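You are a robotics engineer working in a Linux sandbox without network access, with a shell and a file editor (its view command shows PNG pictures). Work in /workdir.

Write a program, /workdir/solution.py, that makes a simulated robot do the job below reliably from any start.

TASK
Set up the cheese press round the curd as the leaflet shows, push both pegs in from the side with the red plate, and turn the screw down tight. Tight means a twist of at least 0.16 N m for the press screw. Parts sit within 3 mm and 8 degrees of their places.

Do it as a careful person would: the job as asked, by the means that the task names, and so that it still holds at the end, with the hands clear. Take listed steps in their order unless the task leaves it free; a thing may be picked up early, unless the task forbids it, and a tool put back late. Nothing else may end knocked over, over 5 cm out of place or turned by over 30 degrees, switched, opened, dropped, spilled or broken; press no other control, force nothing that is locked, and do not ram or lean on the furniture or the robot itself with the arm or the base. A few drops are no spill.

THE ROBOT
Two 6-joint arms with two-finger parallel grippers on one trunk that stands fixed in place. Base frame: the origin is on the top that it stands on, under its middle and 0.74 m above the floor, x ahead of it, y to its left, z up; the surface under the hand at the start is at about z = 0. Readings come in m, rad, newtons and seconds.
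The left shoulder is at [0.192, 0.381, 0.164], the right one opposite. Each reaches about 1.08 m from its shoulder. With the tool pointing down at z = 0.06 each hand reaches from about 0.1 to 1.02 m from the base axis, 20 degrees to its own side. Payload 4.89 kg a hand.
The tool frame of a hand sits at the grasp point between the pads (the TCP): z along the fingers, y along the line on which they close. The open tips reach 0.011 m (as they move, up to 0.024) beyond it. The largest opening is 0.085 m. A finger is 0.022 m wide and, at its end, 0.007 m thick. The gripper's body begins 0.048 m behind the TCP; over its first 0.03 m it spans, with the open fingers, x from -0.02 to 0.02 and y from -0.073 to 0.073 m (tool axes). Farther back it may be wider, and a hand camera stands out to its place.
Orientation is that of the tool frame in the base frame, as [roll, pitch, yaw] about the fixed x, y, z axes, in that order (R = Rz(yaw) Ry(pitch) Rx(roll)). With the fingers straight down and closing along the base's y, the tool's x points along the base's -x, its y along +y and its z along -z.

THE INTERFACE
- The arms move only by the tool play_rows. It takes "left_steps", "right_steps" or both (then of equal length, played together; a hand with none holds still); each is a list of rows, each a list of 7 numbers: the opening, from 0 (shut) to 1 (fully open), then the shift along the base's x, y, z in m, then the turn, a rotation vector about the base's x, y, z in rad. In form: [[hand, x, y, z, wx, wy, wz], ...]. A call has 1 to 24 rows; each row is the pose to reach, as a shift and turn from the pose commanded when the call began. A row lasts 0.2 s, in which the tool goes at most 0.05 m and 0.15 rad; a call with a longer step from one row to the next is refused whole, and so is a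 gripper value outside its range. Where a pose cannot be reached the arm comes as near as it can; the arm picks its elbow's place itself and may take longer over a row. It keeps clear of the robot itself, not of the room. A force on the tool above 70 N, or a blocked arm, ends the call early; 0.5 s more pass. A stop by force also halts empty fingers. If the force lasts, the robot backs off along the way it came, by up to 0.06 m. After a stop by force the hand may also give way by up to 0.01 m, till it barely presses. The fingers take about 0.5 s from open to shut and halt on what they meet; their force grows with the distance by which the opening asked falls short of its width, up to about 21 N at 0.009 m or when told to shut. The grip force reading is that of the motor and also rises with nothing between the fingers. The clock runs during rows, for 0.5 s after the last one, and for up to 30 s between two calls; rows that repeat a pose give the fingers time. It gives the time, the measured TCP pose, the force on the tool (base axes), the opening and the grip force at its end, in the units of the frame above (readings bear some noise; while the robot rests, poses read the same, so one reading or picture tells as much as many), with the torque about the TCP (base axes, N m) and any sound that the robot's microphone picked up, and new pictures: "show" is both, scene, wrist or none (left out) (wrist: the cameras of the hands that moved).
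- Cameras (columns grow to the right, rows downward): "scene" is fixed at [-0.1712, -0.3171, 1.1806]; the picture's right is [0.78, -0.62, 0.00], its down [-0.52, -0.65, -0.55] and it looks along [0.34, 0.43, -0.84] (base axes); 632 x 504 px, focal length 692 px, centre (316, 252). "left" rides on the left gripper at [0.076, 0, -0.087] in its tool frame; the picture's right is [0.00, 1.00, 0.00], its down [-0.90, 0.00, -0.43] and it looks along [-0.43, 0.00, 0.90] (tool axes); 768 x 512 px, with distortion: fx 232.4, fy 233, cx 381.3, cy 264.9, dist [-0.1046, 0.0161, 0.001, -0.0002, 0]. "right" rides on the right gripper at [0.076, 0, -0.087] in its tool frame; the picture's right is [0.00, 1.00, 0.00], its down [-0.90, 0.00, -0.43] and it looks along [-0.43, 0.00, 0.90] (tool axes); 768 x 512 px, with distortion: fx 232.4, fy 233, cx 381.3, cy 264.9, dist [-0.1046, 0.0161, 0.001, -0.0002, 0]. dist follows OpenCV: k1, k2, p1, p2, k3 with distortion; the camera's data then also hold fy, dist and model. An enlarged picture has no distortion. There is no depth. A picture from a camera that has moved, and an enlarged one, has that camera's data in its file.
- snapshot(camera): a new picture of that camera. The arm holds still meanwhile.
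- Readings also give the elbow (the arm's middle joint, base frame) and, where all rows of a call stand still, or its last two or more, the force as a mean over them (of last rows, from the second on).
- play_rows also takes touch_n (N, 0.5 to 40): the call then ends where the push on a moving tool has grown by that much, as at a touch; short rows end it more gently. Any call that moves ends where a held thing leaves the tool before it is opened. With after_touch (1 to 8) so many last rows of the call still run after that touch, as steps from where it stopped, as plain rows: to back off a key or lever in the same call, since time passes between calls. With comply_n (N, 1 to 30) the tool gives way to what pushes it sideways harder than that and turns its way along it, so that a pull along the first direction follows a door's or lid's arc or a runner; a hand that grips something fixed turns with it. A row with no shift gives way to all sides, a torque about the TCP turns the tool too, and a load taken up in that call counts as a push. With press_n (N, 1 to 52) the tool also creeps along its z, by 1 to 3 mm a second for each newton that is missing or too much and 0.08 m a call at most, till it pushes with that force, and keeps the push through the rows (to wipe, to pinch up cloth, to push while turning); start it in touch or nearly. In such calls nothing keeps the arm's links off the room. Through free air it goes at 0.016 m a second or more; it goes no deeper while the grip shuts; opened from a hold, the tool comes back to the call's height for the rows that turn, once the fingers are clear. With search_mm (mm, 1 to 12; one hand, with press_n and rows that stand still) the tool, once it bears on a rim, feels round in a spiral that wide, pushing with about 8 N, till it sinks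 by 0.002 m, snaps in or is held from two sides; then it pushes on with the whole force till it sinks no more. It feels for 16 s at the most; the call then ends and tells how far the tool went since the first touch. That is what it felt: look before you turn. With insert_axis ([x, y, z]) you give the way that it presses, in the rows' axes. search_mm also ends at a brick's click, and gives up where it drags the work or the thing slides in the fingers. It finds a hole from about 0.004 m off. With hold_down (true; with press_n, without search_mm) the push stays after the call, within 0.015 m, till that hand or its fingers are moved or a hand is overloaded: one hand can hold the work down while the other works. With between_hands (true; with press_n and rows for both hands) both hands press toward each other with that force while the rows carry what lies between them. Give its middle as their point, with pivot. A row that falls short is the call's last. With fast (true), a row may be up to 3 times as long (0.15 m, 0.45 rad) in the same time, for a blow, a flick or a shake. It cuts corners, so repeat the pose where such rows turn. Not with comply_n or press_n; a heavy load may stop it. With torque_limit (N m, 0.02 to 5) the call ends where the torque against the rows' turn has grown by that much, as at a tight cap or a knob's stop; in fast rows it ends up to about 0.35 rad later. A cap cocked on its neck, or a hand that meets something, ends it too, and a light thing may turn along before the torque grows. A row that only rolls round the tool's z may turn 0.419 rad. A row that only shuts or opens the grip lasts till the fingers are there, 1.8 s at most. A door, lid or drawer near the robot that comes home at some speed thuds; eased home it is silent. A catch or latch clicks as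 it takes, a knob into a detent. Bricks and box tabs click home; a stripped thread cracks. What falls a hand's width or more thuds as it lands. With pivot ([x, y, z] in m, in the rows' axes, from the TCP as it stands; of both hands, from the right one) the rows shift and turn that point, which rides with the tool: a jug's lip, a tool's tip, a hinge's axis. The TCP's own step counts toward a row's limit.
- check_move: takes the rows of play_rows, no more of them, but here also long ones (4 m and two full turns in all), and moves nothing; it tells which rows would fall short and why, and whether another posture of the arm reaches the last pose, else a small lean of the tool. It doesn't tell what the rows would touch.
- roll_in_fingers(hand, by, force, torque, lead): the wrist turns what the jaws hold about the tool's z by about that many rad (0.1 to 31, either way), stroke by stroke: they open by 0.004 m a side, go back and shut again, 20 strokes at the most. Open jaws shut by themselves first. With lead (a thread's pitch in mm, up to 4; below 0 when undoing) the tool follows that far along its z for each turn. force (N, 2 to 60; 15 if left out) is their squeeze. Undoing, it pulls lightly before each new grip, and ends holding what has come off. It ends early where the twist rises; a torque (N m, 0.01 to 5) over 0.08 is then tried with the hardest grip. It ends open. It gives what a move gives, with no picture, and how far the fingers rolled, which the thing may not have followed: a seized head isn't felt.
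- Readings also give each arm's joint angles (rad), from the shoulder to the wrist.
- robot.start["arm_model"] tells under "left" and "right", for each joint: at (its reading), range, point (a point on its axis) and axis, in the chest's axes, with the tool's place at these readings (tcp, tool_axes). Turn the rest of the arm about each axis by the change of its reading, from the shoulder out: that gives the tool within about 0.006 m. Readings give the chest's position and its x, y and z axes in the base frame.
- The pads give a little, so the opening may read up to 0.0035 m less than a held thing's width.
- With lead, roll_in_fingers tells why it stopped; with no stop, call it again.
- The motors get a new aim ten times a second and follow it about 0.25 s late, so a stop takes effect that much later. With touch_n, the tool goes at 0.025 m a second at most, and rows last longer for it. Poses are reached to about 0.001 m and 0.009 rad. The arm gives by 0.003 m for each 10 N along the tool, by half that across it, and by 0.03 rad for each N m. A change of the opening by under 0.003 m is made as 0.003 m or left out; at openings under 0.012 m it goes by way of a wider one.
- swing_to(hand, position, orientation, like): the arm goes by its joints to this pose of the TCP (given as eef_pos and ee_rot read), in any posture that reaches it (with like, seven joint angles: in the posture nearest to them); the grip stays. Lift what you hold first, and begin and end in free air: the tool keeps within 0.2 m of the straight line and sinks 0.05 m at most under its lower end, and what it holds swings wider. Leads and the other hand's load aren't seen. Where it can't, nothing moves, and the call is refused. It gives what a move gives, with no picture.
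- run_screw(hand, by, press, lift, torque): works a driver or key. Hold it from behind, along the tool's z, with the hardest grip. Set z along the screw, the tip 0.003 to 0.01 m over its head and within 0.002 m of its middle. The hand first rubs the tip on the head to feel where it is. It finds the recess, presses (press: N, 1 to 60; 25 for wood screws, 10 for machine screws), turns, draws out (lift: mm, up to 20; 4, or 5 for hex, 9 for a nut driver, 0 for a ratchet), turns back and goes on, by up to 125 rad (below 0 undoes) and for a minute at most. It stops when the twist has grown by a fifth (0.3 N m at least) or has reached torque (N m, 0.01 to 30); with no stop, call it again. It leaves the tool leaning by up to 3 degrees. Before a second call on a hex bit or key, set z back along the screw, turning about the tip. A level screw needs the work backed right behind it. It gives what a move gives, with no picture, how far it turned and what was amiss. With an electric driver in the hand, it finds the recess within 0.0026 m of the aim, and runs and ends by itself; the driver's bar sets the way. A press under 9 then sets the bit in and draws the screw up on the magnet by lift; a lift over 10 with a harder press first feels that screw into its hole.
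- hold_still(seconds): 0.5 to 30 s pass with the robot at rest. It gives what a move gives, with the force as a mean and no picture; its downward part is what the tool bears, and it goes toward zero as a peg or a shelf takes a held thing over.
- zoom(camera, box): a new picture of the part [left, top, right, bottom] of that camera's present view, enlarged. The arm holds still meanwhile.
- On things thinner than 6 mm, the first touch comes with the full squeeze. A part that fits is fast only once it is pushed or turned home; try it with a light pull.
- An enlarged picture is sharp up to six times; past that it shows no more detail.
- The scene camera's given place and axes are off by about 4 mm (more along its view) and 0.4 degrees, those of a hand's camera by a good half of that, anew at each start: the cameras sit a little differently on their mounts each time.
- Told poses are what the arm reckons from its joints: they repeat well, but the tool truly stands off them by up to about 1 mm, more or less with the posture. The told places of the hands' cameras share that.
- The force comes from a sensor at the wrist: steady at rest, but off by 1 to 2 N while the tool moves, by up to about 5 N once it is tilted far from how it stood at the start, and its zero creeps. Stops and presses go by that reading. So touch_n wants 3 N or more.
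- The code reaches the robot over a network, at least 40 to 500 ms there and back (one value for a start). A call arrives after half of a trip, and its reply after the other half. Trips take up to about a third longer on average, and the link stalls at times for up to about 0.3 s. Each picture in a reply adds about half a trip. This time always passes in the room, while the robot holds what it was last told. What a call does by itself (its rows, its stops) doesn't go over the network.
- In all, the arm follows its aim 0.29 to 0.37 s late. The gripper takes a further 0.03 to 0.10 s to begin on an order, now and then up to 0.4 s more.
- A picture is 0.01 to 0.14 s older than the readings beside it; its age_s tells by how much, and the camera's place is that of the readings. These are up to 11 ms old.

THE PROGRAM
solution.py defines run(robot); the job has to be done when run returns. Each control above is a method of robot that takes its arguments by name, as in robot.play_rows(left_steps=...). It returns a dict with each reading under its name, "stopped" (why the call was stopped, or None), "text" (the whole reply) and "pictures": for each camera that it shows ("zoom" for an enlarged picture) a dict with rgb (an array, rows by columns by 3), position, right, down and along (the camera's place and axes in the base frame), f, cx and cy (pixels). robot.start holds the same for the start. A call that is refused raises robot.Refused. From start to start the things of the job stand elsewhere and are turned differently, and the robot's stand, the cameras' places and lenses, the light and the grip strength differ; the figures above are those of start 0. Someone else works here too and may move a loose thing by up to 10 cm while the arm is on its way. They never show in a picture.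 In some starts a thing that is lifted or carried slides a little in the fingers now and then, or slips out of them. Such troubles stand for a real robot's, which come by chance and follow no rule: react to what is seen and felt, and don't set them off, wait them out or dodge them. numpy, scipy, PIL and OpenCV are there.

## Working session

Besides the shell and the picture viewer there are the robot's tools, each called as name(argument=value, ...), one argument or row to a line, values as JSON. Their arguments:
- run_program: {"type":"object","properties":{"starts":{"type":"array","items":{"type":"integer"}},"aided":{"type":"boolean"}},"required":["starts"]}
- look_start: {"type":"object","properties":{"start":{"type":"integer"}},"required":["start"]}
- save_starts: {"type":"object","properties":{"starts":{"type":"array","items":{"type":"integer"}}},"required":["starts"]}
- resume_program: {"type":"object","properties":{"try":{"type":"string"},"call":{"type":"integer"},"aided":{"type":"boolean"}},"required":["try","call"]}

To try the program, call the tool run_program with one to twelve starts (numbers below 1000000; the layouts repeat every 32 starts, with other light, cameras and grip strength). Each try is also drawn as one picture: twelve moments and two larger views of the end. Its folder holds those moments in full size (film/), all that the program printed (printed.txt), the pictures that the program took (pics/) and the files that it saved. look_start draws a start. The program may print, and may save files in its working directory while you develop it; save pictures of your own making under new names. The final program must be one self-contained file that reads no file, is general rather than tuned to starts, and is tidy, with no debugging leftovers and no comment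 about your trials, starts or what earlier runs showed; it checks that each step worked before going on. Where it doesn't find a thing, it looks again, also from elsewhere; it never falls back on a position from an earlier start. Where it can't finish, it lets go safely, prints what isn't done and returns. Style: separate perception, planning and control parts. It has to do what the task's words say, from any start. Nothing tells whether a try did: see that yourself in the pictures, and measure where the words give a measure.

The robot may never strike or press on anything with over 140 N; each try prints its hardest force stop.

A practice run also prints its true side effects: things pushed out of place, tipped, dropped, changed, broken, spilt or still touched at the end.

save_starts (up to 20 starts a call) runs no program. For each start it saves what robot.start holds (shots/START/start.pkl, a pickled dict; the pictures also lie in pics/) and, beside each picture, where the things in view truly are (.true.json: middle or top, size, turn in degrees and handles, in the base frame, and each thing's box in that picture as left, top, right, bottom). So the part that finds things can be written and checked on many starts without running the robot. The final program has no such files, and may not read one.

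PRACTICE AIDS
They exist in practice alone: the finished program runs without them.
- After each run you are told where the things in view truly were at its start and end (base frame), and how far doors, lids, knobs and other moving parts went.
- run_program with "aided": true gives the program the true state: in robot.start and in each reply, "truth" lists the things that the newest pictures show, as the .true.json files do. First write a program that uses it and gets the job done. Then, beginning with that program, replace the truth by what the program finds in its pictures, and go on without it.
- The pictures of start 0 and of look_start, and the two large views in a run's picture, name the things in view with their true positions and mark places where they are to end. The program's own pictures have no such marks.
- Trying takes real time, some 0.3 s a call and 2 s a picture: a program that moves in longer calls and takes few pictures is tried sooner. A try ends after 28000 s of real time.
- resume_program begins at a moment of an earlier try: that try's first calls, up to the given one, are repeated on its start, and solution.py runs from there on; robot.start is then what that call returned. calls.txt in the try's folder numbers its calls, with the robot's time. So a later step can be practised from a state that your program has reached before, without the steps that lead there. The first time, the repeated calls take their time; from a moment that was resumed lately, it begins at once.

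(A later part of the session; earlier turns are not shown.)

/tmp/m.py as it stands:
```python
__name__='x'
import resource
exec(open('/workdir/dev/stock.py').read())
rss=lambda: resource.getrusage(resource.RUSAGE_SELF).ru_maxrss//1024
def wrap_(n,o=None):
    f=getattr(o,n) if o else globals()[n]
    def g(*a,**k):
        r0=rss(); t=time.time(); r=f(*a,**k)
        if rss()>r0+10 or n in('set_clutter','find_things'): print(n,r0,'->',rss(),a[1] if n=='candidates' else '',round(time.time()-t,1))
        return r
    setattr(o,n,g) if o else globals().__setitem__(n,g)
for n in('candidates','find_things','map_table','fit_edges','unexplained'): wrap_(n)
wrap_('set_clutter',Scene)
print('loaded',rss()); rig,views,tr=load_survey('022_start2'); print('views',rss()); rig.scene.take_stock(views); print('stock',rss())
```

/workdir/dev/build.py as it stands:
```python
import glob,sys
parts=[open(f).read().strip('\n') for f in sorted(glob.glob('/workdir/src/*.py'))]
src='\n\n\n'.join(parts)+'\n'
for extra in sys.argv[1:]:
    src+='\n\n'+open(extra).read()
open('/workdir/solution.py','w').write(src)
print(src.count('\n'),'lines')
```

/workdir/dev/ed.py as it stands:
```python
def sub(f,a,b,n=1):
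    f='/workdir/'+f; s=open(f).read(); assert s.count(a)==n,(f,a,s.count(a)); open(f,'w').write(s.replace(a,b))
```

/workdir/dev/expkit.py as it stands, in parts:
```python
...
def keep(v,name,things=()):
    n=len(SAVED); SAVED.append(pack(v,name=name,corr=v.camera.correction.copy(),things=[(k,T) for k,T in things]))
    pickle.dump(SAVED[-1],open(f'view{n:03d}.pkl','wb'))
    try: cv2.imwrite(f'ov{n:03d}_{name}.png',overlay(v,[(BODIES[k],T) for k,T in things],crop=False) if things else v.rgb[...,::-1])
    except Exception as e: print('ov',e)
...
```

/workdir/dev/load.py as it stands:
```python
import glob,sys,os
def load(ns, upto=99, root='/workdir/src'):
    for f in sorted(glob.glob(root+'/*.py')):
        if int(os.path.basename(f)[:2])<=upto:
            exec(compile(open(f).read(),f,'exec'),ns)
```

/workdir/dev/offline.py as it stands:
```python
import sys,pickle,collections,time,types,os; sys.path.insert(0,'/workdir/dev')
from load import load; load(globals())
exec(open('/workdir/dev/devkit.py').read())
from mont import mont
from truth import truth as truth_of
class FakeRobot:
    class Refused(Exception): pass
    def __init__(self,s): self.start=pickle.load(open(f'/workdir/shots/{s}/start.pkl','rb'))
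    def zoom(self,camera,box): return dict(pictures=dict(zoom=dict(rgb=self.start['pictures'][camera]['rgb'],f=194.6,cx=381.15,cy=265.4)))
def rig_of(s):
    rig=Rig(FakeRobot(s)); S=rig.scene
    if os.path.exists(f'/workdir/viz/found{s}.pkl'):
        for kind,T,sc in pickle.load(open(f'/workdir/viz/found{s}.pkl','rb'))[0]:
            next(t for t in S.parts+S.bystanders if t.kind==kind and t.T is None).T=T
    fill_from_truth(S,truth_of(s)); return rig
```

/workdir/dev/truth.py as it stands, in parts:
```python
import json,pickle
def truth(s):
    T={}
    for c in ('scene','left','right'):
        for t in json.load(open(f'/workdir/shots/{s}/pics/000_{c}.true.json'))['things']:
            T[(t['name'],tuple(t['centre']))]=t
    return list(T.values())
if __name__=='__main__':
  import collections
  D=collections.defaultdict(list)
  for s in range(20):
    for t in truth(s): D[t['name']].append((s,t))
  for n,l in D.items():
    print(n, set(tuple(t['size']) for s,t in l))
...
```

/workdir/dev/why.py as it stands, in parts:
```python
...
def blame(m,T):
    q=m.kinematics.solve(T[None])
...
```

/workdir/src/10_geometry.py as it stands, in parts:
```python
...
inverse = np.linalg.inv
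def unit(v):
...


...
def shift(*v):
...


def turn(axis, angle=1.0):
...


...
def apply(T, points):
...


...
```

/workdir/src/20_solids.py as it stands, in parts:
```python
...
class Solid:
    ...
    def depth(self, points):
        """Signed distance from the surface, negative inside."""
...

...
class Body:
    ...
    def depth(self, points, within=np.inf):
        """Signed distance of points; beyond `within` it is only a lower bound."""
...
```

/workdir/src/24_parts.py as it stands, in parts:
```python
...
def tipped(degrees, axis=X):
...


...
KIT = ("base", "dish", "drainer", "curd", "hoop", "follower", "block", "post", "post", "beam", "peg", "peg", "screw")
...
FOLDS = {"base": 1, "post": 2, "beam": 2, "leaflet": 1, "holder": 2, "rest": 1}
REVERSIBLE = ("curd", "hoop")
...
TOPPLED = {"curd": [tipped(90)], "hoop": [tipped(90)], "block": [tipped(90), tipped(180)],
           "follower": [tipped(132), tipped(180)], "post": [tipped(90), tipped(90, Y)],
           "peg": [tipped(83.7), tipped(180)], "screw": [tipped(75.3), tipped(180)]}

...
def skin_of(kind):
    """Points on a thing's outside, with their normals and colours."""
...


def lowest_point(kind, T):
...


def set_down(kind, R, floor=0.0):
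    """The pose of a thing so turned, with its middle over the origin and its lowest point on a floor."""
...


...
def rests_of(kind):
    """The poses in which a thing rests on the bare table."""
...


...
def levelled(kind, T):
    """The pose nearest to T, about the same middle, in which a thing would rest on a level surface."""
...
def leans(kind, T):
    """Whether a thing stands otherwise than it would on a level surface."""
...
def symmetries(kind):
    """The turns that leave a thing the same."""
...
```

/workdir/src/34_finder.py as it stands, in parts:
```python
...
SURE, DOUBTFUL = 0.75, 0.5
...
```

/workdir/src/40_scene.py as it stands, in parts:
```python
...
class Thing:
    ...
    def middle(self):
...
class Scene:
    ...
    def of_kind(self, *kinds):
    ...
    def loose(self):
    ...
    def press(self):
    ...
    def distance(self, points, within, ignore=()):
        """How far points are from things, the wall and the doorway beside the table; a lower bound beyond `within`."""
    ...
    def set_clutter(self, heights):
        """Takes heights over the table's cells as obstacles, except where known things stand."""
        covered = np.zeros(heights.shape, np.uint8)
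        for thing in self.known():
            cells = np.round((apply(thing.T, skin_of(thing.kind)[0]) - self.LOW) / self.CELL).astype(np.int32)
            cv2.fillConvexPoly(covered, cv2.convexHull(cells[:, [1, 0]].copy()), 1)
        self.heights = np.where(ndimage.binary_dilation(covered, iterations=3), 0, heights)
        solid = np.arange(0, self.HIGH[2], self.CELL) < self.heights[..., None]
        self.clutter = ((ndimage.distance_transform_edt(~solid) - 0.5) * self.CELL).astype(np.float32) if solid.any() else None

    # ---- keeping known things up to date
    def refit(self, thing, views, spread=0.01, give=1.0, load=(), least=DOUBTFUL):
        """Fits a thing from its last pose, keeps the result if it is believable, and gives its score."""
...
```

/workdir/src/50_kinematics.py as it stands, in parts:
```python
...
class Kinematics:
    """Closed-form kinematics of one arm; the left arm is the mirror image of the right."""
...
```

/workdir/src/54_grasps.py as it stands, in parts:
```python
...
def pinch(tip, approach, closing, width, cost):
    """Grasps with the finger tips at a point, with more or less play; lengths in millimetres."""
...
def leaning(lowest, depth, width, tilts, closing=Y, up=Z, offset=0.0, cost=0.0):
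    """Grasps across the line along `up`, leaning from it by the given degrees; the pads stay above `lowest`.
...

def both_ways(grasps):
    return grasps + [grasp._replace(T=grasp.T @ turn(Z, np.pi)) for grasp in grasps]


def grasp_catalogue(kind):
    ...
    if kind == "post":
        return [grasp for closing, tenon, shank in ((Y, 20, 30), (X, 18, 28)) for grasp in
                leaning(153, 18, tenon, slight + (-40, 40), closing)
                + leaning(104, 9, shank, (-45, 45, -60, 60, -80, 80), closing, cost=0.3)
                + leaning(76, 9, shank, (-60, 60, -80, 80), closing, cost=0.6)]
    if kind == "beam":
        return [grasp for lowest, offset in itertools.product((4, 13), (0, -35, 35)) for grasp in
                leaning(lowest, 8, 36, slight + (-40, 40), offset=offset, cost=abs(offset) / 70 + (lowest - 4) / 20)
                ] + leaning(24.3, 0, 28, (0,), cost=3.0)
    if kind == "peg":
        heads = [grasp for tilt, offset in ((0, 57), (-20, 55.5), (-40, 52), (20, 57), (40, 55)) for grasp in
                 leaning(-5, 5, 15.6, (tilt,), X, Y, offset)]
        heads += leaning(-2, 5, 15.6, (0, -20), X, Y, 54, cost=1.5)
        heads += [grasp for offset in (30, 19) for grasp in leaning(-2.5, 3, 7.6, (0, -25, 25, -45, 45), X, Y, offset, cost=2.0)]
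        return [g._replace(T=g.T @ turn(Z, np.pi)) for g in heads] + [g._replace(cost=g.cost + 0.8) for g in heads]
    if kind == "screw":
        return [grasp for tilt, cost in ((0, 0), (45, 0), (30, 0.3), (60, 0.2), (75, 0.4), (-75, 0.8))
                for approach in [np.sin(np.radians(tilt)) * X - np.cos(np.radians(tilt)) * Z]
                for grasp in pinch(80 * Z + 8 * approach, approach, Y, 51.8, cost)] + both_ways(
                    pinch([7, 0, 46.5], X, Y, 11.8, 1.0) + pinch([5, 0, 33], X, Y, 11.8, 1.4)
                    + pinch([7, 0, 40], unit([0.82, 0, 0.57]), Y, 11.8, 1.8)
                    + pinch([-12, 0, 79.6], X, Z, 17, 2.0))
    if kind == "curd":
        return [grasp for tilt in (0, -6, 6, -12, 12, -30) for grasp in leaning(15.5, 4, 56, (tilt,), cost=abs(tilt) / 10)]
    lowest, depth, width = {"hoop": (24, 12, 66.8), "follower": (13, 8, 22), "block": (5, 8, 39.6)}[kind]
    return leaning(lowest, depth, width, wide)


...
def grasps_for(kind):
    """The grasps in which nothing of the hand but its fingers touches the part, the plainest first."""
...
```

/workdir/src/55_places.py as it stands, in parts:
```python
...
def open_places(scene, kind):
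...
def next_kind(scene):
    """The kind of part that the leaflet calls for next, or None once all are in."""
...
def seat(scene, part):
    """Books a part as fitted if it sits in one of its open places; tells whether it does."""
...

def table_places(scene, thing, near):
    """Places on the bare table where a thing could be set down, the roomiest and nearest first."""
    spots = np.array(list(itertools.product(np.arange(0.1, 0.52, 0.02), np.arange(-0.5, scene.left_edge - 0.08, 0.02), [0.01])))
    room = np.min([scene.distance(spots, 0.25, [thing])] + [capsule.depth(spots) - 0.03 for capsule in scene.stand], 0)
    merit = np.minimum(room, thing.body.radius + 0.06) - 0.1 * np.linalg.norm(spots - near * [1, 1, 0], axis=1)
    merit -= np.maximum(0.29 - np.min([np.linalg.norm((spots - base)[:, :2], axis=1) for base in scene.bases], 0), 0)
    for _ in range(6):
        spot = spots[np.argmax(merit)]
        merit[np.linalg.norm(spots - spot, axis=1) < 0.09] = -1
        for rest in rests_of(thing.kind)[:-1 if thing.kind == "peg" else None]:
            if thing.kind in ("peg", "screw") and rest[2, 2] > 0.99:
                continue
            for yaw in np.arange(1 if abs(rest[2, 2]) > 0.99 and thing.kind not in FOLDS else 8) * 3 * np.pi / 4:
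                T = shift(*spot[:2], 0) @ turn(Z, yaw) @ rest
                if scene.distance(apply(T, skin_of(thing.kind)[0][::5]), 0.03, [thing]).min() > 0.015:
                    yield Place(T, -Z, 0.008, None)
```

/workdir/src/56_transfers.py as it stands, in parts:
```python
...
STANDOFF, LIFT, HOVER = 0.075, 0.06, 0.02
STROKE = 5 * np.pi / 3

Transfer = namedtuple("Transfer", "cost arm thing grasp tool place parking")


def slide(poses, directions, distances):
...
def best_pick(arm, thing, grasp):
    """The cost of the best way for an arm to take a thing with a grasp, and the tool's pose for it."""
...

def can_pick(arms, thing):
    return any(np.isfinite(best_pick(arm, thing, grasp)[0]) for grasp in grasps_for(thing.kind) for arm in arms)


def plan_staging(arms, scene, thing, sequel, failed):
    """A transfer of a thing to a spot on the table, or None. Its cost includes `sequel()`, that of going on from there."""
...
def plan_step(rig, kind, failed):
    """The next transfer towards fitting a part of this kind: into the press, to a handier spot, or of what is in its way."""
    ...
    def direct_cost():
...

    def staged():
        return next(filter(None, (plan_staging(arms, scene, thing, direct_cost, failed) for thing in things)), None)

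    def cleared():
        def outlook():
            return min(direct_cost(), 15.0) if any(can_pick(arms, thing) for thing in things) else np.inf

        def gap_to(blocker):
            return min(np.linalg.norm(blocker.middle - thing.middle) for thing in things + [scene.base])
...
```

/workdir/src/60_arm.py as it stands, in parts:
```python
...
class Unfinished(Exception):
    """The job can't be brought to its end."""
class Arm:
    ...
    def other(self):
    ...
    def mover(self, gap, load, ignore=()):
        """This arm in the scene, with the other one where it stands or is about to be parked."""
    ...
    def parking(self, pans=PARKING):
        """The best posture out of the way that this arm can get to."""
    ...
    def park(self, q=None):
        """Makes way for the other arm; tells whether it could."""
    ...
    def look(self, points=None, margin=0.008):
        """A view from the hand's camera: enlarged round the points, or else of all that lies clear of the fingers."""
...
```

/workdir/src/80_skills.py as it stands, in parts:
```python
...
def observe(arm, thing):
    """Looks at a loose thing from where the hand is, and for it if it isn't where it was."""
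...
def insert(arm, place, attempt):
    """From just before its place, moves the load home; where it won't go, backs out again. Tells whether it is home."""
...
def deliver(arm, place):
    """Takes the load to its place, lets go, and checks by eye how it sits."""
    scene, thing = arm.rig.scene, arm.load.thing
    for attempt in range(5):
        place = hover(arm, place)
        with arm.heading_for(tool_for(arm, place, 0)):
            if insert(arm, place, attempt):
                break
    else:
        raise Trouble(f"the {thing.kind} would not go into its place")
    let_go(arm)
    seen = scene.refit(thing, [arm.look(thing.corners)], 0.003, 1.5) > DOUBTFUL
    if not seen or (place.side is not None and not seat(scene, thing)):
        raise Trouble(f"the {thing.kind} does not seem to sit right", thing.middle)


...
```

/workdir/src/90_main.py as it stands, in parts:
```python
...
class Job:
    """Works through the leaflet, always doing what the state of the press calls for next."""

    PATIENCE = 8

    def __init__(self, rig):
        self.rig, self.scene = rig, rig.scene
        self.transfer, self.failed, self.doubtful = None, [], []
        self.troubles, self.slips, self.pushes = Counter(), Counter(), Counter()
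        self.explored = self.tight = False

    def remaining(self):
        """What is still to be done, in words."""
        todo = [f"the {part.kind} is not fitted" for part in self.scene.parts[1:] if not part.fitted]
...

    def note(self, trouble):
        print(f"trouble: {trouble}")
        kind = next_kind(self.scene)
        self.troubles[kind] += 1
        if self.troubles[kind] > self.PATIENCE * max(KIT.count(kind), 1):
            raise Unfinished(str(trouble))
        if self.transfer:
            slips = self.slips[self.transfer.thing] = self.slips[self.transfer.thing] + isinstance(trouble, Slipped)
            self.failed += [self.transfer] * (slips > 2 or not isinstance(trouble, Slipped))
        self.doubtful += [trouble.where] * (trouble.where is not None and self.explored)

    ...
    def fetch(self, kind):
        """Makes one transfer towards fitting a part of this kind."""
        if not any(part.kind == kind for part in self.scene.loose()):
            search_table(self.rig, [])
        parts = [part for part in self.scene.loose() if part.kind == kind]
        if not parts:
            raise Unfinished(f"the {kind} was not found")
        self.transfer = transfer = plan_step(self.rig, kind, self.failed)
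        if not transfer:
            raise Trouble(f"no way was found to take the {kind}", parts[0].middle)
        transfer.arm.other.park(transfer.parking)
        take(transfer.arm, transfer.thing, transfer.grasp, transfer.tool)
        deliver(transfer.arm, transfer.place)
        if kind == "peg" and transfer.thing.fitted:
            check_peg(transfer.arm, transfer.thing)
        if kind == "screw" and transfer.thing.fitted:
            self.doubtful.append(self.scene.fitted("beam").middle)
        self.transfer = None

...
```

```bash
cd /workdir && python - <<'EOF'
import sys; sys.path.insert(0,'/workdir/dev')
from ed import sub
sub('src/40_scene.py','''        solid = np.arange(0, self.HIGH[2], self.CELL) < self.heights[..., None]
        self.clutter = ((ndimage.distance_transform_edt(~solid) - 0.5) * self.CELL).astype(np.float32) if solid.any() else None
''','''        levels = np.arange(0, self.HIGH[2], self.CELL, np.float32)
        squared = np.ones((*heights.shape, len(levels)), np.float32)
        for z in levels[levels < self.heights.max()]:
            beside = (ndimage.distance_transform_edt(self.heights <= z) * self.CELL).astype(np.float32)
            np.minimum(squared, beside[..., None] ** 2 + np.maximum(levels - z, 0) ** 2, out=squared)
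        self.clutter = np.sqrt(squared) - self.CELL / 2
''')
sub('src/90_main.py','''    PATIENCE = 8

''','''    # The setbacks put up with for each part; a pose that the robot would not take counts for a third.
    PATIENCE = 10

''')
sub('src/90_main.py','''        self.troubles, self.slips, self.pushes = Counter(), Counter(), Counter()''','''        self.setbacks, self.slips, self.pushes = Counter(), Counter(), Counter()''')
sub('src/90_main.py','''    def note(self, trouble):
        print(f"trouble: {trouble}")
        kind = next_kind(self.scene)
        self.troubles[kind] += 1
        if self.troubles[kind] > self.PATIENCE * max(KIT.count(kind), 1):
            raise Unfinished(str(trouble))
''','''    def count_setback(self, reason, weight=1.0):
        kind = next_kind(self.scene)
        self.setbacks[kind] += weight
        if self.setbacks[kind] > self.PATIENCE * max(KIT.count(kind), 1):
            raise Unfinished(reason)

    def note(self, trouble):
        print(f"trouble: {trouble}")
        self.count_setback(str(trouble), 1 / 3 if isinstance(trouble, OutOfReach) else 1)
''')
sub('src/90_main.py','''        transfer.arm.other.park(transfer.parking)
''','''        if transfer.place.side is None:
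            self.count_setback(f"moving things about did not help with the {kind}")
        transfer.arm.other.park(transfer.parking)
''')
EOF
python dev/build.py; python /tmp/m.py | tail -3
cat > dev/rest_test.py <<'EOF'
# every part in every way of resting: can it be brought into the press?
exec(open('/workdir/dev/offline.py').read())
def setq(arm,q):
    a=np.array(arm.rig.state[arm.name+'_joint angles'],float); a[Kinematics.JOINTS]=q; arm.rig.state[arm.name+'_joint angles']=a
s=int(sys.argv[1]); rig=rig_of(s); S=rig.scene; rng=np.random.default_rng(s)
for arm in rig.arms: setq(arm,arm.parking())
for kind in KIT[1:]:
    th=[t for t in S.parts if t.kind==kind and not t.fitted][0]
    last=sum(t.kind==kind and not t.fitted for t in S.parts)==1
    for i,rest in enumerate(rests_of(kind) if last else []):
        if i==0 and kind in('peg','screw'): continue
        for _ in range(200):
            T=shift(*(S.base.middle[:2]+rng.uniform(-0.25,0.25,2)),0)@turn(Z,rng.uniform(0,7))@rest; P=apply(T,skin_of(kind)[0][::5])
            if S.distance(P,0.03,[th]).min()>0.01 and min(c.depth(P).min() for c in S.stand)>0.08 and P[:,1].max()<S.left_edge+0.2: break
        th.T=T; out=[]; t0=time.time(); keep={t:t.T for t in S.loose()}
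        for k in range(4):
            P=plan_step(rig,kind,[])
            if P is None: out.append('FAIL'); break
            out.append(f'{P.thing.kind}:{P.arm.name[0]}{P.cost:.1f}/g{P.grasp.cost:.1f}')
            if P.place.side is not None: break
            P.thing.T=P.place.T
        for t,v in keep.items(): t.T=v
        print(s,kind,i,T[:2,3].round(2),*out,f'{time.time()-t0:.0f}s',flush=True)
    pl=open_places(S,kind)[0]; th.T=pl.T; th.fitted=True; th.side=pl.side
EOF
(python dev/rest_test.py 14 > /tmp/s1.txt 2>&1 & python dev/rest_test.py 5 > /tmp/s2.txt 2>&1; wait); paste /tmp/s1.txt /tmp/s2.txt | column -t -s$'\t'
```

```text
2835 lines
find_things 317 -> 317  2.0
set_clutter 317 -> 317  0.3
stock 317bash: column: command not found
```

```bash
cat /tmp/s1.txt /tmp/s2.txt
```

```text
14 dish 0 [0.2  0.13] dish:l1.4/g0.0 5s
14 drainer 0 [ 0.56 -0.02] drainer:l2.4/g0.0 10s
14 curd 0 [0.34 0.43] curd:l2.1/g0.0 4s
14 curd 1 [0.49 0.26] FAIL 1s
14 hoop 0 [0.39 0.41] hoop:l0.8/g0.0 1s
14 hoop 1 [ 0.53 -0.04] hoop:l2.6/g0.8 1s
14 follower 0 [ 0.2  -0.02] follower:l0.9/g0.0 1s
14 follower 1 [0.45 0.1 ] FAIL 1s
14 follower 2 [0.16 0.09] FAIL 1s
14 block 0 [0.31 0.02] block:l1.0/g0.3 1s
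14 block 1 [ 0.39 -0.02] post:r4.3/g0.0 block:r3.9/g1.3 8s
14 block 2 [0.46 0.25] FAIL 0s
14 post 0 [0.45 0.38] post:l0.6/g0.0 0s
14 post 1 [0.19 0.13] post:l2.6/g1.3 1s
14 post 2 [0.47 0.46] post:l5.4/g1.7 post:l0.5/g0.0 2s
14 beam 0 [0.47 0.35] beam:l0.7/g0.0 0s
14 peg 1 [0.15 0.07] peg:l2.4/g0.3 1s
14 peg 2 [0.33 0.04] peg:r7.7/g3.2 peg:r1.5/g0.3 53s
14 screw 1 [0.51 0.15] screw:r2.8/g0.4 1s
14 screw 2 [0.13 0.13] FAIL 116s
5 dish 0 [0.57 0.05] dish:r1.3/g0.0 6s
5 drainer 0 [ 0.66 -0.02] drainer:l4.0/g0.9 9s
5 curd 0 [ 0.59 -0.15] curd:r2.2/g0.0 6s
5 curd 1 [ 0.51 -0.33] FAIL 4s
5 hoop 0 [0.3  0.09] hoop:r0.9/g0.0 1s
5 hoop 1 [0.48 0.08] hoop:r2.4/g0.8 2s
5 follower 0 [0.61 0.09] follower:r1.0/g0.0 2s
5 follower 1 [ 0.56 -0.19] FAIL 4s
5 follower 2 [ 0.28 -0.19] FAIL 3s
5 block 0 [0.17 0.12] block:r0.4/g0.0 1s
5 block 1 [ 0.58 -0.15] block:r2.4/g1.1 1s
5 block 2 [0.36 0.12] FAIL 3s
5 post 0 [0.28 0.02] post:r0.6/g0.0 0s
5 post 1 [ 0.58 -0.28] post:l3.4/g1.7 post:r0.4/g0.0 3s
5 post 2 [ 0.19 -0.09] post:r2.9/g1.7 1s
5 beam 0 [0.63 0.15] beam:l0.6/g0.0 0s
5 peg 1 [ 0.6  -0.27] peg:r1.3/g0.3 0s
5 peg 2 [ 0.59 -0.15] peg:r5.7/g3.2 peg:r1.3/g0.3 16s
5 screw 1 [0.37 0.1 ] screw:r0.7/g0.0 0s
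5 screw 2 [ 0.37 -0.35] FAIL 100s
```

```bash
cd /workdir && for d in runs/02[3-9]_* runs/03*; do [ -f $d/log.txt ] && grep -a -A1 "slipped out" $d/log.txt | grep -av "^--" | paste - - | sed "s|^|$(basename $d) |" | cut -c1-170; done; for d in runs/02[3-9]_* runs/03*; do [ -f $d/log.txt ] && echo "$(basename $d) $(grep -ac '== ' $d/log.txt) transfers"; done | paste - - - -
```

```text
032_start5 [257 480s c118] TROUBLE the post slipped out of the right hand	[257 480s c118] -- look_again [ 0.27  -0.287  0.266]
032_start8 [368 711s c186] TROUBLE the peg slipped out of the right hand	[368 711s c186] -- look_again [ 0.407 -0.266  0.12 ]
032_start8 [417 807s c198] TROUBLE the peg slipped out of the right hand	[417 807s c198] -- look_again [ 0.318 -0.282  0.223]
032_start8 [441 864s c207] TROUBLE the peg slipped out of the right hand	[441 864s c207] -- look_again [ 0.342 -0.382  0.05 ]
032_start8 [535 1063s c231] TROUBLE the screw slipped out of the right hand	[536 1065s c231] -- look_again [ 0.345 -0.071  0.224]
034_start5 [84 241s c125] TROUBLE the dish slipped out of the left hand	[84 241s c125] -- look_again [0.2   0.11  0.027]
034_start5 [934 2232s c753] TROUBLE the screw slipped out of the right hand	[934 2232s c753] -- look_again [ 0.239 -0.179  0.077]
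024_start14 5 transfers	024_start3 13 transfers	024_start7 12 transfers	025_start3 1 transfers
026_start3 0 transfers	029_start0 6 transfers	029_start1 13 transfers	029_start14 0 transfers
029_start3 12 transfers	029_start5 28 transfers	029_start8 24 transfers	032_start0 12 transfers
032_start1 12 transfers	032_start14 13 transfers	032_start3 12 transfers	032_start5 28 transfers
032_start8 18 transfers	033_start5 0 transfers	034_start10 0 transfers	034_start12 0 transfers
034_start13 0 transfers	034_start15 0 transfers	034_start17 0 transfers	034_start18 0 transfers
034_start2 0 transfers	034_start4 0 transfers	034_start5 47 transfers	034_start6 0 transfers
034_start8 0 transfers	034_start9 0 transfers		
```

```bash
cd /workdir && cat dev/why.py; python - <<'EOF'
import sys; sys.path.insert(0,'/workdir/dev')
from ed import sub
sub('src/24_parts.py','''           "follower": [tipped(132), tipped(180)], "post": [tipped(90), tipped(90, Y)],
''','''           "follower": [tipped(132), tipped(180)], "post": [tipped(90), tipped(90, Y)], "beam": [tipped(90)],
''')
sub('src/54_grasps.py','''def both_ways(grasps):''','''def through(height, depth, width, tilts, cost):
    """Grasps across a round part, at any lean from its axis, whose pads are centred on the axis at a height."""
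    approaches = [np.sin(tilt) * X - np.cos(tilt) * Z for tilt in np.radians(tilts)]
    return [grasp for approach in approaches for grasp in pinch(height * Z + depth * approach, approach, Y, width, cost)]


def both_ways(grasps):''')
sub('src/54_grasps.py','''                ] + leaning(24.3, 0, 28, (0,), cost=3.0)
''','''                ] + leaning(24.3, 0, 28, (0,), cost=3.0) + both_ways(
                    [grasp for offset in (-40, 40) for grasp in pinch([offset, -3, 11.75], -Y, Z, 23.5, 3.0)])
''')
sub('src/54_grasps.py','''        return [grasp for tilt, cost in ((0, 0), (45, 0), (30, 0.3), (60, 0.2), (75, 0.4), (-75, 0.8))
                for approach in [np.sin(np.radians(tilt)) * X - np.cos(np.radians(tilt)) * Z]
                for grasp in pinch(80 * Z + 8 * approach, approach, Y, 51.8, cost)] + both_ways(
                    pinch([7, 0, 46.5], X, Y, 11.8, 1.0) + pinch([5, 0, 33], X, Y, 11.8, 1.4)
                    + pinch([7, 0, 40], unit([0.82, 0, 0.57]), Y, 11.8, 1.8)
                    + pinch([-12, 0, 79.6], X, Z, 17, 2.0))
    if kind == "curd":
        return [grasp for tilt in (0, -6, 6, -12, 12, -30) for grasp in leaning(15.5, 4, 56, (tilt,), cost=abs(tilt) / 10)]
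    lowest, depth, width = {"hoop": (24, 12, 66.8), "follower": (13, 8, 22), "block": (5, 8, 39.6)}[kind]
    return leaning(lowest, depth, width, wide)
''','''        knobs = [grasp for tilt, cost in ((0, 0), (45, 0), (30, 0.3), (60, 0.2), (75, 0.4), (-75, 0.8))
                 for grasp in through(80, 8, 51.8, (tilt,), cost)]
        return knobs + both_ways(through(46.5, 7, 11.8, (90,), 1.0) + through(33, 5, 11.8, (90,), 1.4)
                                 + through(43, 4, 11.8, (120, 135), 1.8) + pinch([-12, 0, 79.6], X, Z, 17, 2.0))
    if kind == "curd":
        return [grasp for tilt in (0, -6, 6, -12, 12, -30) for grasp in leaning(15.5, 4, 56, (tilt,), cost=abs(tilt) / 10)
                ] + through(19, 8, 56, (-45, 45), 3.0)
    if kind == "hoop":
        return leaning(24, 12, 66.8, wide)
    if kind == "follower":
        return leaning(13, 8, 22, wide) + both_ways(through(5, 9, 58.8, (85, 100, 160), 2.5))
    return leaning(5, 8, 39.6, wide) + through(11, 5, 39.6, (-135, 135), 2.0)
''')
sub('src/55_places.py','''        for rest in rests_of(thing.kind)[:-1 if thing.kind == "peg" else None]:
            if thing.kind in ("peg", "screw") and rest[2, 2] > 0.99:
                continue
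            for yaw in np.arange(1 if abs(rest[2, 2]) > 0.99 and thing.kind not in FOLDS else 8) * 3 * np.pi / 4:
''','''        for rest in table_poses(thing.kind):
            for yaw in np.arange(1 if abs(rest[2, 2]) > 0.99 and thing.kind not in FOLDS else 8) * 3 * np.pi / 4:
''')
sub('src/55_places.py','''def table_places(scene, thing, near):''','''def table_poses(kind):
    """The poses in which a part may be let go on the table; from its tilted one the follower sinks upright."""
    rests = rests_of(kind)
    if kind == "follower":
        return [rests[0], set_down(kind, tipped(38)), rests[1]]
    return rests[1:2] if kind in ("peg", "screw") else rests


def table_places(scene, thing, near):''')
sub('src/56_transfers.py','''    def staged():
        return next(filter(None, (plan_staging(arms, scene, thing, direct_cost, failed) for thing in things)), None)
''','''    def staged():
        def restaged(thing):
            righted = uprightness(thing) + 0.25
            return plan_staging(arms, scene, thing, lambda: min(direct_cost(), UNPLANNED if uprightness(thing) > righted else np.inf),
                                failed)

        return next(filter(None, map(restaged, things)), None)
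''')
sub('src/56_transfers.py','''min(direct_cost(), 15.0) if''','''min(direct_cost(), UNPLANNED) if''')
sub('src/56_transfers.py','''STROKE = 5 * np.pi / 3
''','''STROKE = 5 * np.pi / 3

# The cost put on going on from a state that is a step forward, though no single transfer leads from it into the press.
UNPLANNED = 15.0
''')
sub('src/56_transfers.py','''def can_pick(arms, thing):''','''def uprightness(thing):
    return abs(thing.T[2, 2]) if thing.kind in REVERSIBLE else thing.T[2, 2]


def can_pick(arms, thing):''')
sub('dev/rest_test.py','''            P.thing.T=P.place.T
''','''            P.thing.T=P.place.T
            if leans(P.thing.kind,P.thing.T): T2=levelled(P.thing.kind,P.thing.T); P.thing.T=shift(-lowest_point(P.thing.kind,T2)*Z)@T2
''')
sub('dev/rest_test.py','''if i==0 and kind in('peg','screw'): continue''','''if i==0: continue''')
EOF
python dev/build.py; (python dev/rest_test.py 14 > /tmp/s1.txt 2>&1 & python dev/rest_test.py 5 > /tmp/s2.txt 2>&1; wait); cat /tmp/s1.txt /tmp/s2.txt
```

```text
exec(open('/workdir/dev/offline.py').read())
def setq(arm,q):
    a=np.array(arm.rig.state[arm.name+'_joint angles'],float); a[Kinematics.JOINTS]=q; arm.rig.state[arm.name+'_joint angles']=a
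def draw_top(S,c,r=0.17,px=420):
    im=np.full((px,px,3),255,np.uint8); P=lambda p:((np.asarray(p)[...,:2]-c[:2])/r*px/2+px/2)[...,::-1].astype(np.int32)
    if S.clutter is not None:
        g=np.stack(np.meshgrid(np.linspace(-r,r,px)+c[0],np.linspace(-r,r,px)+c[1],[0.004],indexing='ij'),-1).reshape(-1,3)
        im[(ndimage.map_coordinates(S.clutter,((g-S.LOW)/S.CELL).T,order=1,mode='nearest')<0).reshape(px,px)]=(200,230,200)
    for t in S.known():
        for so in t.body.solids: cv2.polylines(im,[cv2.convexHull(P(apply(t.T,so.hull)))],True,(0,0,0),1)
        cv2.putText(im,t.kind,tuple(map(int,P(t.middle))),0,0.4,(255,0,0))
    for b in ((0.06,0.42),(0.06,-0.42)): cv2.circle(im,tuple(map(int,P(b))),int(0.078/r*px/2),(0,0,255))
    return im
def blame(m,T):
    q=m.kinematics.solve(T[None])
    if np.isnan(q).any(): return -1,'ik'
    c,r,mg=m.spheres(q); room=m.room(q,8)[0]; need=r+mg; best=(9,'')
    for t in m.scene.known(m.ignore):
        d=t.body.depth(apply(inverse(t.T),c[0]))-need; i=np.argmin(d); best=min(best,(d[i],f'{t.kind}#{i-45}r{r[i]*1000:.0f}'))
    d=8*(c[0,:,2]-need); i=np.argmin(d); best=min(best,(d[i],f'floor#{i-45}'))
    return room,(best[1] if abs(best[0]-room)<1e-3 else 'robot/clutter')
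if __name__=='__main__':
  ims=[]
  for spec in sys.argv[1:]:
    s,want=spec.split(','); rig=rig_of(int(s)); S=rig.scene
    for arm in rig.arms: setq(arm,arm.parking())
    for kind in KIT[1:]:
        things=[t for t in S.parts if t.kind==kind and not t.fitted and t.T is not None]; places=open_places(S,kind)
        if kind==want:
            for th in things:
                if plan_transfer(rig.arms,[th],places): continue
                res=[]
                for arm in rig.arms:
                    for g in grasps_for(kind):
                        T=th.T
                        if kind not in FOLDS and abs(T[2,2])<0.9: T=frame(T[:3,3],T[:3,2],Z)
                        tools=T@symmetries(kind)@g.T; tools=tools[(tools[:,2,2]<-0.35)&(np.abs(tools[:,2,1])<0.4)]
                        for tl in tools:
                            m=arm.mover(g.gap,None,[th]); w=min([blame(m,tl@shift(0,0,-b)) for b in (0,0.03,0.075)]+[blame(arm.mover(g.width,None,[th]),tl)])
                            res.append((round(w[0]*1000,1),w[1],arm.name,round(g.cost,2)))
                print(s,kind,np.round(th.middle,3),*sorted(res,reverse=True)[:5]); ims.append(draw_top(S,th.middle))
            break
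        th=things[0]; th.T=places[0].T; th.fitted=True; th.side=places[0].side
  mont(ims,'/workdir/viz/a.png',4,1)
2862 lines
14 curd 1 [0.47 0.32] hoop:l15.4/g0.0 curd:l5.9/g3.0 curd:l2.1/g0.0 20s
14 hoop 1 [0.45 0.42] hoop:l2.5/g0.8 1s
14 follower 1 [0.21 0.12] follower:r6.6/g2.5 follower:l0.9/g0.0 21s
14 follower 2 [0.21 0.01] follower:l18.1/g2.5 follower:l6.1/g2.5 follower:l0.9/g0.0 205s
14 block 1 [0.21 0.02] block:l2.2/g1.1 1s
14 block 2 [0.29 0.07] block:l6.0/g2.0 block:r2.0/g0.8 7s
14 post 1 [0.25 0.42] post:l2.8/g1.3 0s
14 post 2 [0.5  0.36] post:l2.9/g1.7 1s
14 beam 1 [ 0.21 -0.03] FAIL 112s
14 peg 1 [0.45 0.08] peg:l2.0/g0.3 1s
14 peg 2 [0.16 0.09] peg:r7.6/g3.2 peg:r1.5/g0.3 45s
14 screw 1 [0.3  0.06] screw:l0.9/g0.0 1s
14 screw 2 [0.46 0.25] screw:r6.1/g1.8 screw:l0.7/g0.0 20s
5 curd 1 [0.57 0.04] curd:l6.1/g3.0 curd:r2.2/g0.0 27s
5 hoop 1 [ 0.64 -0.03] hoop:l2.4/g0.8 2s
5 follower 1 [0.38 0.15] follower:l4.8/g2.5 follower:r1.0/g0.0 10s
5 follower 2 [ 0.59 -0.15] follower:r18.1/g2.5 follower:r5.1/g2.5 follower:r1.0/g0.0 72s
5 block 1 [ 0.51 -0.33] block:l2.3/g1.1 1s
5 block 2 [0.3  0.09] block:l4.8/g2.0 block:l2.0/g0.8 9s
5 post 1 [0.41 0.08] post:l3.5/g1.7 post:r0.4/g0.0 3s
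5 post 2 [ 0.61 -0.31] post:r2.9/g1.7 1s
5 beam 1 [ 0.55 -0.18] FAIL 125s
5 peg 1 [ 0.3  -0.17] peg:r2.2/g0.3 1s
5 peg 2 [0.17 0.12] peg:l5.6/g3.2 peg:r1.3/g0.3 14s
5 screw 1 [ 0.57 -0.13] screw:r0.9/g0.0 1s
5 screw 2 [0.36 0.12] screw:r6.0/g1.8 screw:l1.2/g0.2 15s
```

```bash
cd /workdir && cat > /tmp/a.py <<'EOF'
__name__='x'
exec(open('/workdir/dev/why.py').read())
for s in (14,5):
  rig=rig_of(s); S=rig.scene
  for arm in rig.arms: setq(arm,arm.parking())
  for kind in KIT[1:-4]:
    th=[t for t in S.parts if t.kind==kind and not t.fitted][0]; pl=open_places(S,kind)[0]; th.T=pl.T; th.fitted=True; th.side=pl.side
  th=S.of_kind('beam')[0]; pl=open_places(S,'beam')[0]; th.T=shift(0.21,-0.03,0)@rests_of('beam')[1]
  gs=[g for g in grasps_for('beam') if abs(g.width-0.0235)<1e-4]; print(len(gs))
  for g in gs[:4]:
    for arm in rig.arms:
        print(arm.name,round(best_pick(arm,th,g)[0],1),[[ (round(r*1000),w) for r,w in (blame(arm.mover(0.0355,None,[th]),T@inverse(inverse(g.T))@shift(0,0,-b)) for b in (0,0.075))] for T in pl.T@symmetries('beam')])
EOF
python /tmp/a.py
```

```text
12
left inf [[(-50, 'leaflet#-4r42'), (-60, 'leaflet#-3r42')], [(-1000, 'ik'), (-1000, 'ik')]]
right inf [[(-1000, 'ik'), (-1000, 'ik')], [(-1000, 'ik'), (-1000, 'ik')]]
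left inf [[(-48, 'leaflet#-4r42'), (-60, 'leaflet#-3r42')], [(-1000, 'ik'), (-1000, 'ik')]]
right inf [[(-1000, 'ik'), (-1000, 'ik')], [(-1000, 'ik'), (-1000, 'ik')]]
left inf [[(-50, 'leaflet#-4r42'), (-60, 'leaflet#-3r42')], [(-1000, 'ik'), (-1000, 'ik')]]
right inf [[(-1000, 'ik'), (-1000, 'ik')], [(-1000, 'ik'), (-1000, 'ik')]]
left inf [[(-48, 'leaflet#-4r42'), (-60, 'leaflet#-3r42')], [(-1000, 'ik'), (-1000, 'ik')]]
right inf [[(-1000, 'ik'), (-1000, 'ik')], [(-1000, 'ik'), (-1000, 'ik')]]
12
left 0.4 [[(-60, 'robot/clutter'), (-125, 'robot/clutter')], [(-1000, 'ik'), (-1000, 'ik')]]
right 0.4 [[(-61, 'robot/clutter'), (-131, 'robot/clutter')], [(-1000, 'ik'), (-1000, 'ik')]]
left 0.4 [[(-90, 'robot/clutter'), (-1000, 'ik')], [(-1000, 'ik'), (-1000, 'ik')]]
right 0.4 [[(-65, 'robot/clutter'), (-137, 'robot/clutter')], [(-1000, 'ik'), (-1000, 'ik')]]
left 0.4 [[(-60, 'robot/clutter'), (-125, 'robot/clutter')], [(-1000, 'ik'), (-1000, 'ik')]]
right 0.4 [[(-61, 'robot/clutter'), (-131, 'robot/clutter')], [(-1000, 'ik'), (-1000, 'ik')]]
left 0.4 [[(-90, 'robot/clutter'), (-1000, 'ik')], [(-1000, 'ik'), (-1000, 'ik')]]
right 0.4 [[(-65, 'robot/clutter'), (-137, 'robot/clutter')], [(-1000, 'ik'), (-1000, 'ik')]]
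```

```bash
cd /workdir && python - <<'EOF'
import sys; sys.path.insert(0,'/workdir/dev')
from ed import sub
sub('src/55_places.py','''    """The poses in which a part may be let go on the table; from its tilted one the follower sinks upright."""
    rests = rests_of(kind)
    if kind == "follower":
        return [rests[0], set_down(kind, tipped(38)), rests[1]]
''','''    """The poses in which a part may be let go on the table; from a tilted one, follower and beam sink upright."""
    rests = rests_of(kind)
    if kind in ("follower", "beam"):
        return [rests[0], set_down(kind, tipped(40)), rests[1]]
''')
sub('src/80_skills.py','''    seen = scene.refit(thing, [arm.look(thing.corners)], 0.003, 1.5) > DOUBTFUL
    if not seen or (place.side is not None and not seat(scene, thing)):
''','''    if place.side is None:
        sunk = levelled(thing.kind, thing.T)
        thing.T = shift(-lowest_point(thing.kind, sunk) * Z) @ sunk
        observe(arm, thing)
    elif scene.refit(thing, [arm.look(thing.corners)], 0.003, 1.5) < DOUBTFUL or not seat(scene, thing):
''')
sub('dev/rest_test.py','''if i==0: continue''','''if i==0 or (sys.argv[2:] and kind not in sys.argv[2:]): continue''')
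EOF
python dev/build.py; (for s in 14 3; do python dev/rest_test.py $s beam; done > /tmp/s1.txt 2>&1 & for s in 5 8; do python dev/rest_test.py $s beam; done > /tmp/s2.txt 2>&1; wait); cat /tmp/s1.txt /tmp/s2.txt
```

```text
2865 lines
14 beam 1 [0.11 0.16] FAIL 121s
3 beam 1 [0.18 0.24] FAIL 42s
5 beam 1 [ 0.3  -0.34] FAIL 130s
8 beam 1 [0.25 0.16] FAIL 148s
```

```bash
cd /workdir && cat > /tmp/a.py <<'EOF'
__name__='x'
exec(open('/workdir/dev/why.py').read())
for s in (5,):
  rig=rig_of(s); S=rig.scene
  for arm in rig.arms: setq(arm,arm.parking())
  for kind in KIT[1:-4]:
    th=[t for t in S.parts if t.kind==kind and not t.fitted][0]; pl=open_places(S,kind)[0]; th.T=pl.T; th.fitted=True; th.side=pl.side
  th=S.of_kind('beam')[0]; pl=open_places(S,'beam')[0]; th.T=shift(0.21,-0.03,0)@rests_of('beam')[1]
  gs=[g for g in grasps_for('beam') if abs(g.width-0.0235)<1e-4]; print(len(gs))
  g=gs[0]; arm=rig.arms[0]
  for sp in list(table_places(S,th,th.middle))[:24]:
    if leans('beam',sp.T): print(sp.T[:3,3].round(2),[[ (round(r*1000),w) for r,w in (blame(arm.mover(0.0355,None,[th]),T@g.T@shift(0,0,-b)) for b in (0,0.075))] for T in sp.T@symmetries('beam')])
EOF
python /tmp/a.py
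```

```text
12
[0.22 0.15 0.01] [[(-1000, 'ik'), (-1000, 'ik')], [(-1730, 'floor#-4'), (-2116, 'floor#-4')]]
[0.21 0.13 0.01] [[(-13, 'floor#15'), (12, 'robot/clutter')], [(-1730, 'floor#-4'), (-2116, 'floor#-4')]]
[0.23 0.14 0.01] [[(-13, 'floor#11'), (67, 'post#220r24')], [(-1000, 'ik'), (-1000, 'ik')]]
[0.21 0.15 0.01] [[(-1000, 'ik'), (-1000, 'ik')], [(-1730, 'floor#-4'), (-2116, 'floor#-4')]]
[0.22 0.13 0.01] [[(-13, 'floor#11'), (44, 'post#218r22')], [(-1000, 'ik'), (-1000, 'ik')]]
[0.23 0.15 0.01] [[(-13, 'floor#11'), (54, 'robot/clutter')], [(-1730, 'floor#-4'), (-2116, 'floor#-4')]]
[0.21 0.14 0.01] [[(-13, 'floor#11'), (4, 'robot/clutter')], [(-1730, 'floor#-4'), (-2116, 'floor#-4')]]
[0.23 0.13 0.01] [[(-37, 'post#-4r42'), (-38, 'post#-2r42')], [(-1000, 'ik'), (-1000, 'ik')]]
```

```bash
cd /workdir && sed -i 's/pinch(\[offset, -3, 11.75\]/pinch([offset, 1, 11.75]/' src/54_grasps.py && sed -i 's/set_down(kind, tipped(40))/set_down(kind, tipped(42))/' src/55_places.py && python dev/build.py; (for s in 14 3; do python dev/rest_test.py $s beam; done > /tmp/s1.txt 2>&1 & for s in 5 8; do python dev/rest_test.py $s beam; done > /tmp/s2.txt 2>&1; wait); cat /tmp/s1.txt /tmp/s2.txt; (python dev/plan_test.py 0 1 2 3 4 5 6 7 8 9 > /tmp/s1.txt 2>&1 & python dev/plan_test.py 10 11 12 13 14 15 16 17 18 19 > /tmp/s2.txt 2>&1 &)
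```

```text
2865 lines
14 beam 1 [0.11 0.16] beam:r19.2/g3.0 beam:r0.6/g0.0 10s
3 beam 1 [0.18 0.24] FAIL 37s
5 beam 1 [ 0.3  -0.34] beam:r19.1/g3.0 beam:r0.6/g0.0 9s
8 beam 1 [0.25 0.16] beam:l19.1/g3.0 beam:l0.6/g0.0 13s
```

```bash
cd /workdir && sleep 400; cat /tmp/s1.txt /tmp/s2.txt; pgrep -f plan_test
```

```text
0 20s drainer:l2.5/g0.0/t0/p-1.0/5s beam:l2.4/g1.3/t20/p-1.0/1s peg:l3.5/g0.0/t5/p-1.0/2s
1 37s drainer:l4.5/g1.1/t30/p-1.0/15s peg:l2.3/g0.3/t26/p-1.0/1s screw:r4.1/g2.0/t20/p-1.0/5s
2 24s drainer:l2.6/g0.0/t0/p-1.0/6s curd:l3.1/g0.7/t6/p-1.0/2s peg:r2.9/g0.8/t14/p-1.0/1s screw(stage):r5.3/g2.0/t21/p-1.0/3s
3 14s drainer:l2.5/g0.0/t0/p-1.0/4s peg:l3.2/g0.3/t25/p-1.0/1s
4 21s drainer:l4.1/g0.9/t15/p-1.0/6s curd:l2.9/g0.7/t6/p-1.0/2s post:r2.6/g1.1/t45/p-1.0/0s
5 36s drainer:l5.0/g1.1/t30/p-1.0/16s curd:l2.3/g0.0/t0/p-1.0/3s peg:r3.3/g0.0/t5/p-1.0/1s peg:l5.7/g0.7/t35/p-1.0/5s
6 29s drainer:l4.1/g0.9/t15/p-0.1/7s curd:l2.3/g0.0/t0/p-0.1/5s
7 29s drainer:l4.1/g0.9/t15/p-1.0/9s
8 31s drainer:r2.6/g0.0/t0/p-1.0/9s curd:l2.2/g0.0/t0/p-1.0/4s beam:r2.3/g0.5/t0/p-1.0/1s peg:r2.4/g0.3/t25/p-1.0/2s peg:r2.5/g0.3/t25/p-1.0/1s screw:r4.1/g2.0/t13/p-1.0/2s
9 26s drainer:l4.1/g0.9/t15/p-1.0/7s peg:r2.8/g0.8/t20/p-1.0/1s screw:r4.6/g2.0/t33/p-1.0/4s
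10 37s drainer:l4.5/g1.1/t30/p-1.0/13s curd:l2.4/g0.0/t0/p-1.0/5s peg:r2.3/g0.3/t25/p-1.0/1s peg(stage):r3.1/g0.7/t45/p-1.0/3s
11 30s drainer:l4.6/g1.1/t30/p-1.0/12s [peg unseen 0s]
12 22s drainer:l3.5/g0.3/t7/p-1.0/4s curd:r2.3/g0.0/t0/p-1.0/6s post:r3.2/g1.3/t30/p-1.0/1s peg:r2.3/g1.1/t14/p-1.0/1s
13 23s drainer:l4.1/g0.9/t15/p-1.0/6s curd:l2.2/g0.0/t0/p-1.0/3s beam:l4.2/g1.5/t0/p-1.0/4s
14 16s drainer:l2.4/g0.0/t0/p-1.0/4s peg:l2.3/g0.3/t25/p-1.0/1s
15 28s drainer:l2.5/g0.0/t0/p-1.0/8s curd:r2.2/g0.0/t0/p-1.0/5s beam:r3.3/g1.8/t20/p-1.0/2s peg:r3.4/g0.0/t6/p-1.0/2s peg:r3.7/g1.1/t27/p-1.0/2s screw:r2.9/g0.4/t14/p-1.0/1s
16 41s drainer:l4.6/g1.1/t30/p-1.0/9s curd:l2.3/g0.0/t0/p-1.0/3s post(stage):r3.6/g1.6/t29/p-1.0/14s peg:r4.0/g1.5/t6/p-1.0/2s screw:r4.0/g2.0/t20/p-1.0/3s
17 21s drainer:l3.1/g0.3/t7/p-1.0/5s peg:r2.4/g0.3/t26/p-1.0/1s peg:r3.0/g0.3/t26/p-1.0/1s
18 28s drainer:l3.2/g0.3/t7/p-1.0/4s curd:l2.3/g0.0/t0/p-1.0/3s peg:r2.5/g0.3/t26/p-1.0/1s peg(stage):r6.7/g2.8/t51/p-1.0/9s peg:r2.5/g0.3/t26/p-1.0/1s
19 19s drainer:l4.1/g0.9/t15/p-1.0/5s curd:l2.2/g0.0/t0/p-1.0/3s peg:l3.4/g0.3/t14/p-1.0/2s
```

```bash
cd /workdir && python dev/mock.py 14 2>&1 | tail -3; rm -rf runs/034_start{2,4,6,8,9,10,12,13,15,17,18}; python dev/build.py dev/spy.py; (while sleep 20; do free -m | awk '/Mem/{print $3}'; done > /tmp/mem.txt 2>&1 &)
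```

```text
the press is set up, pegged and tight
2964 lines
```

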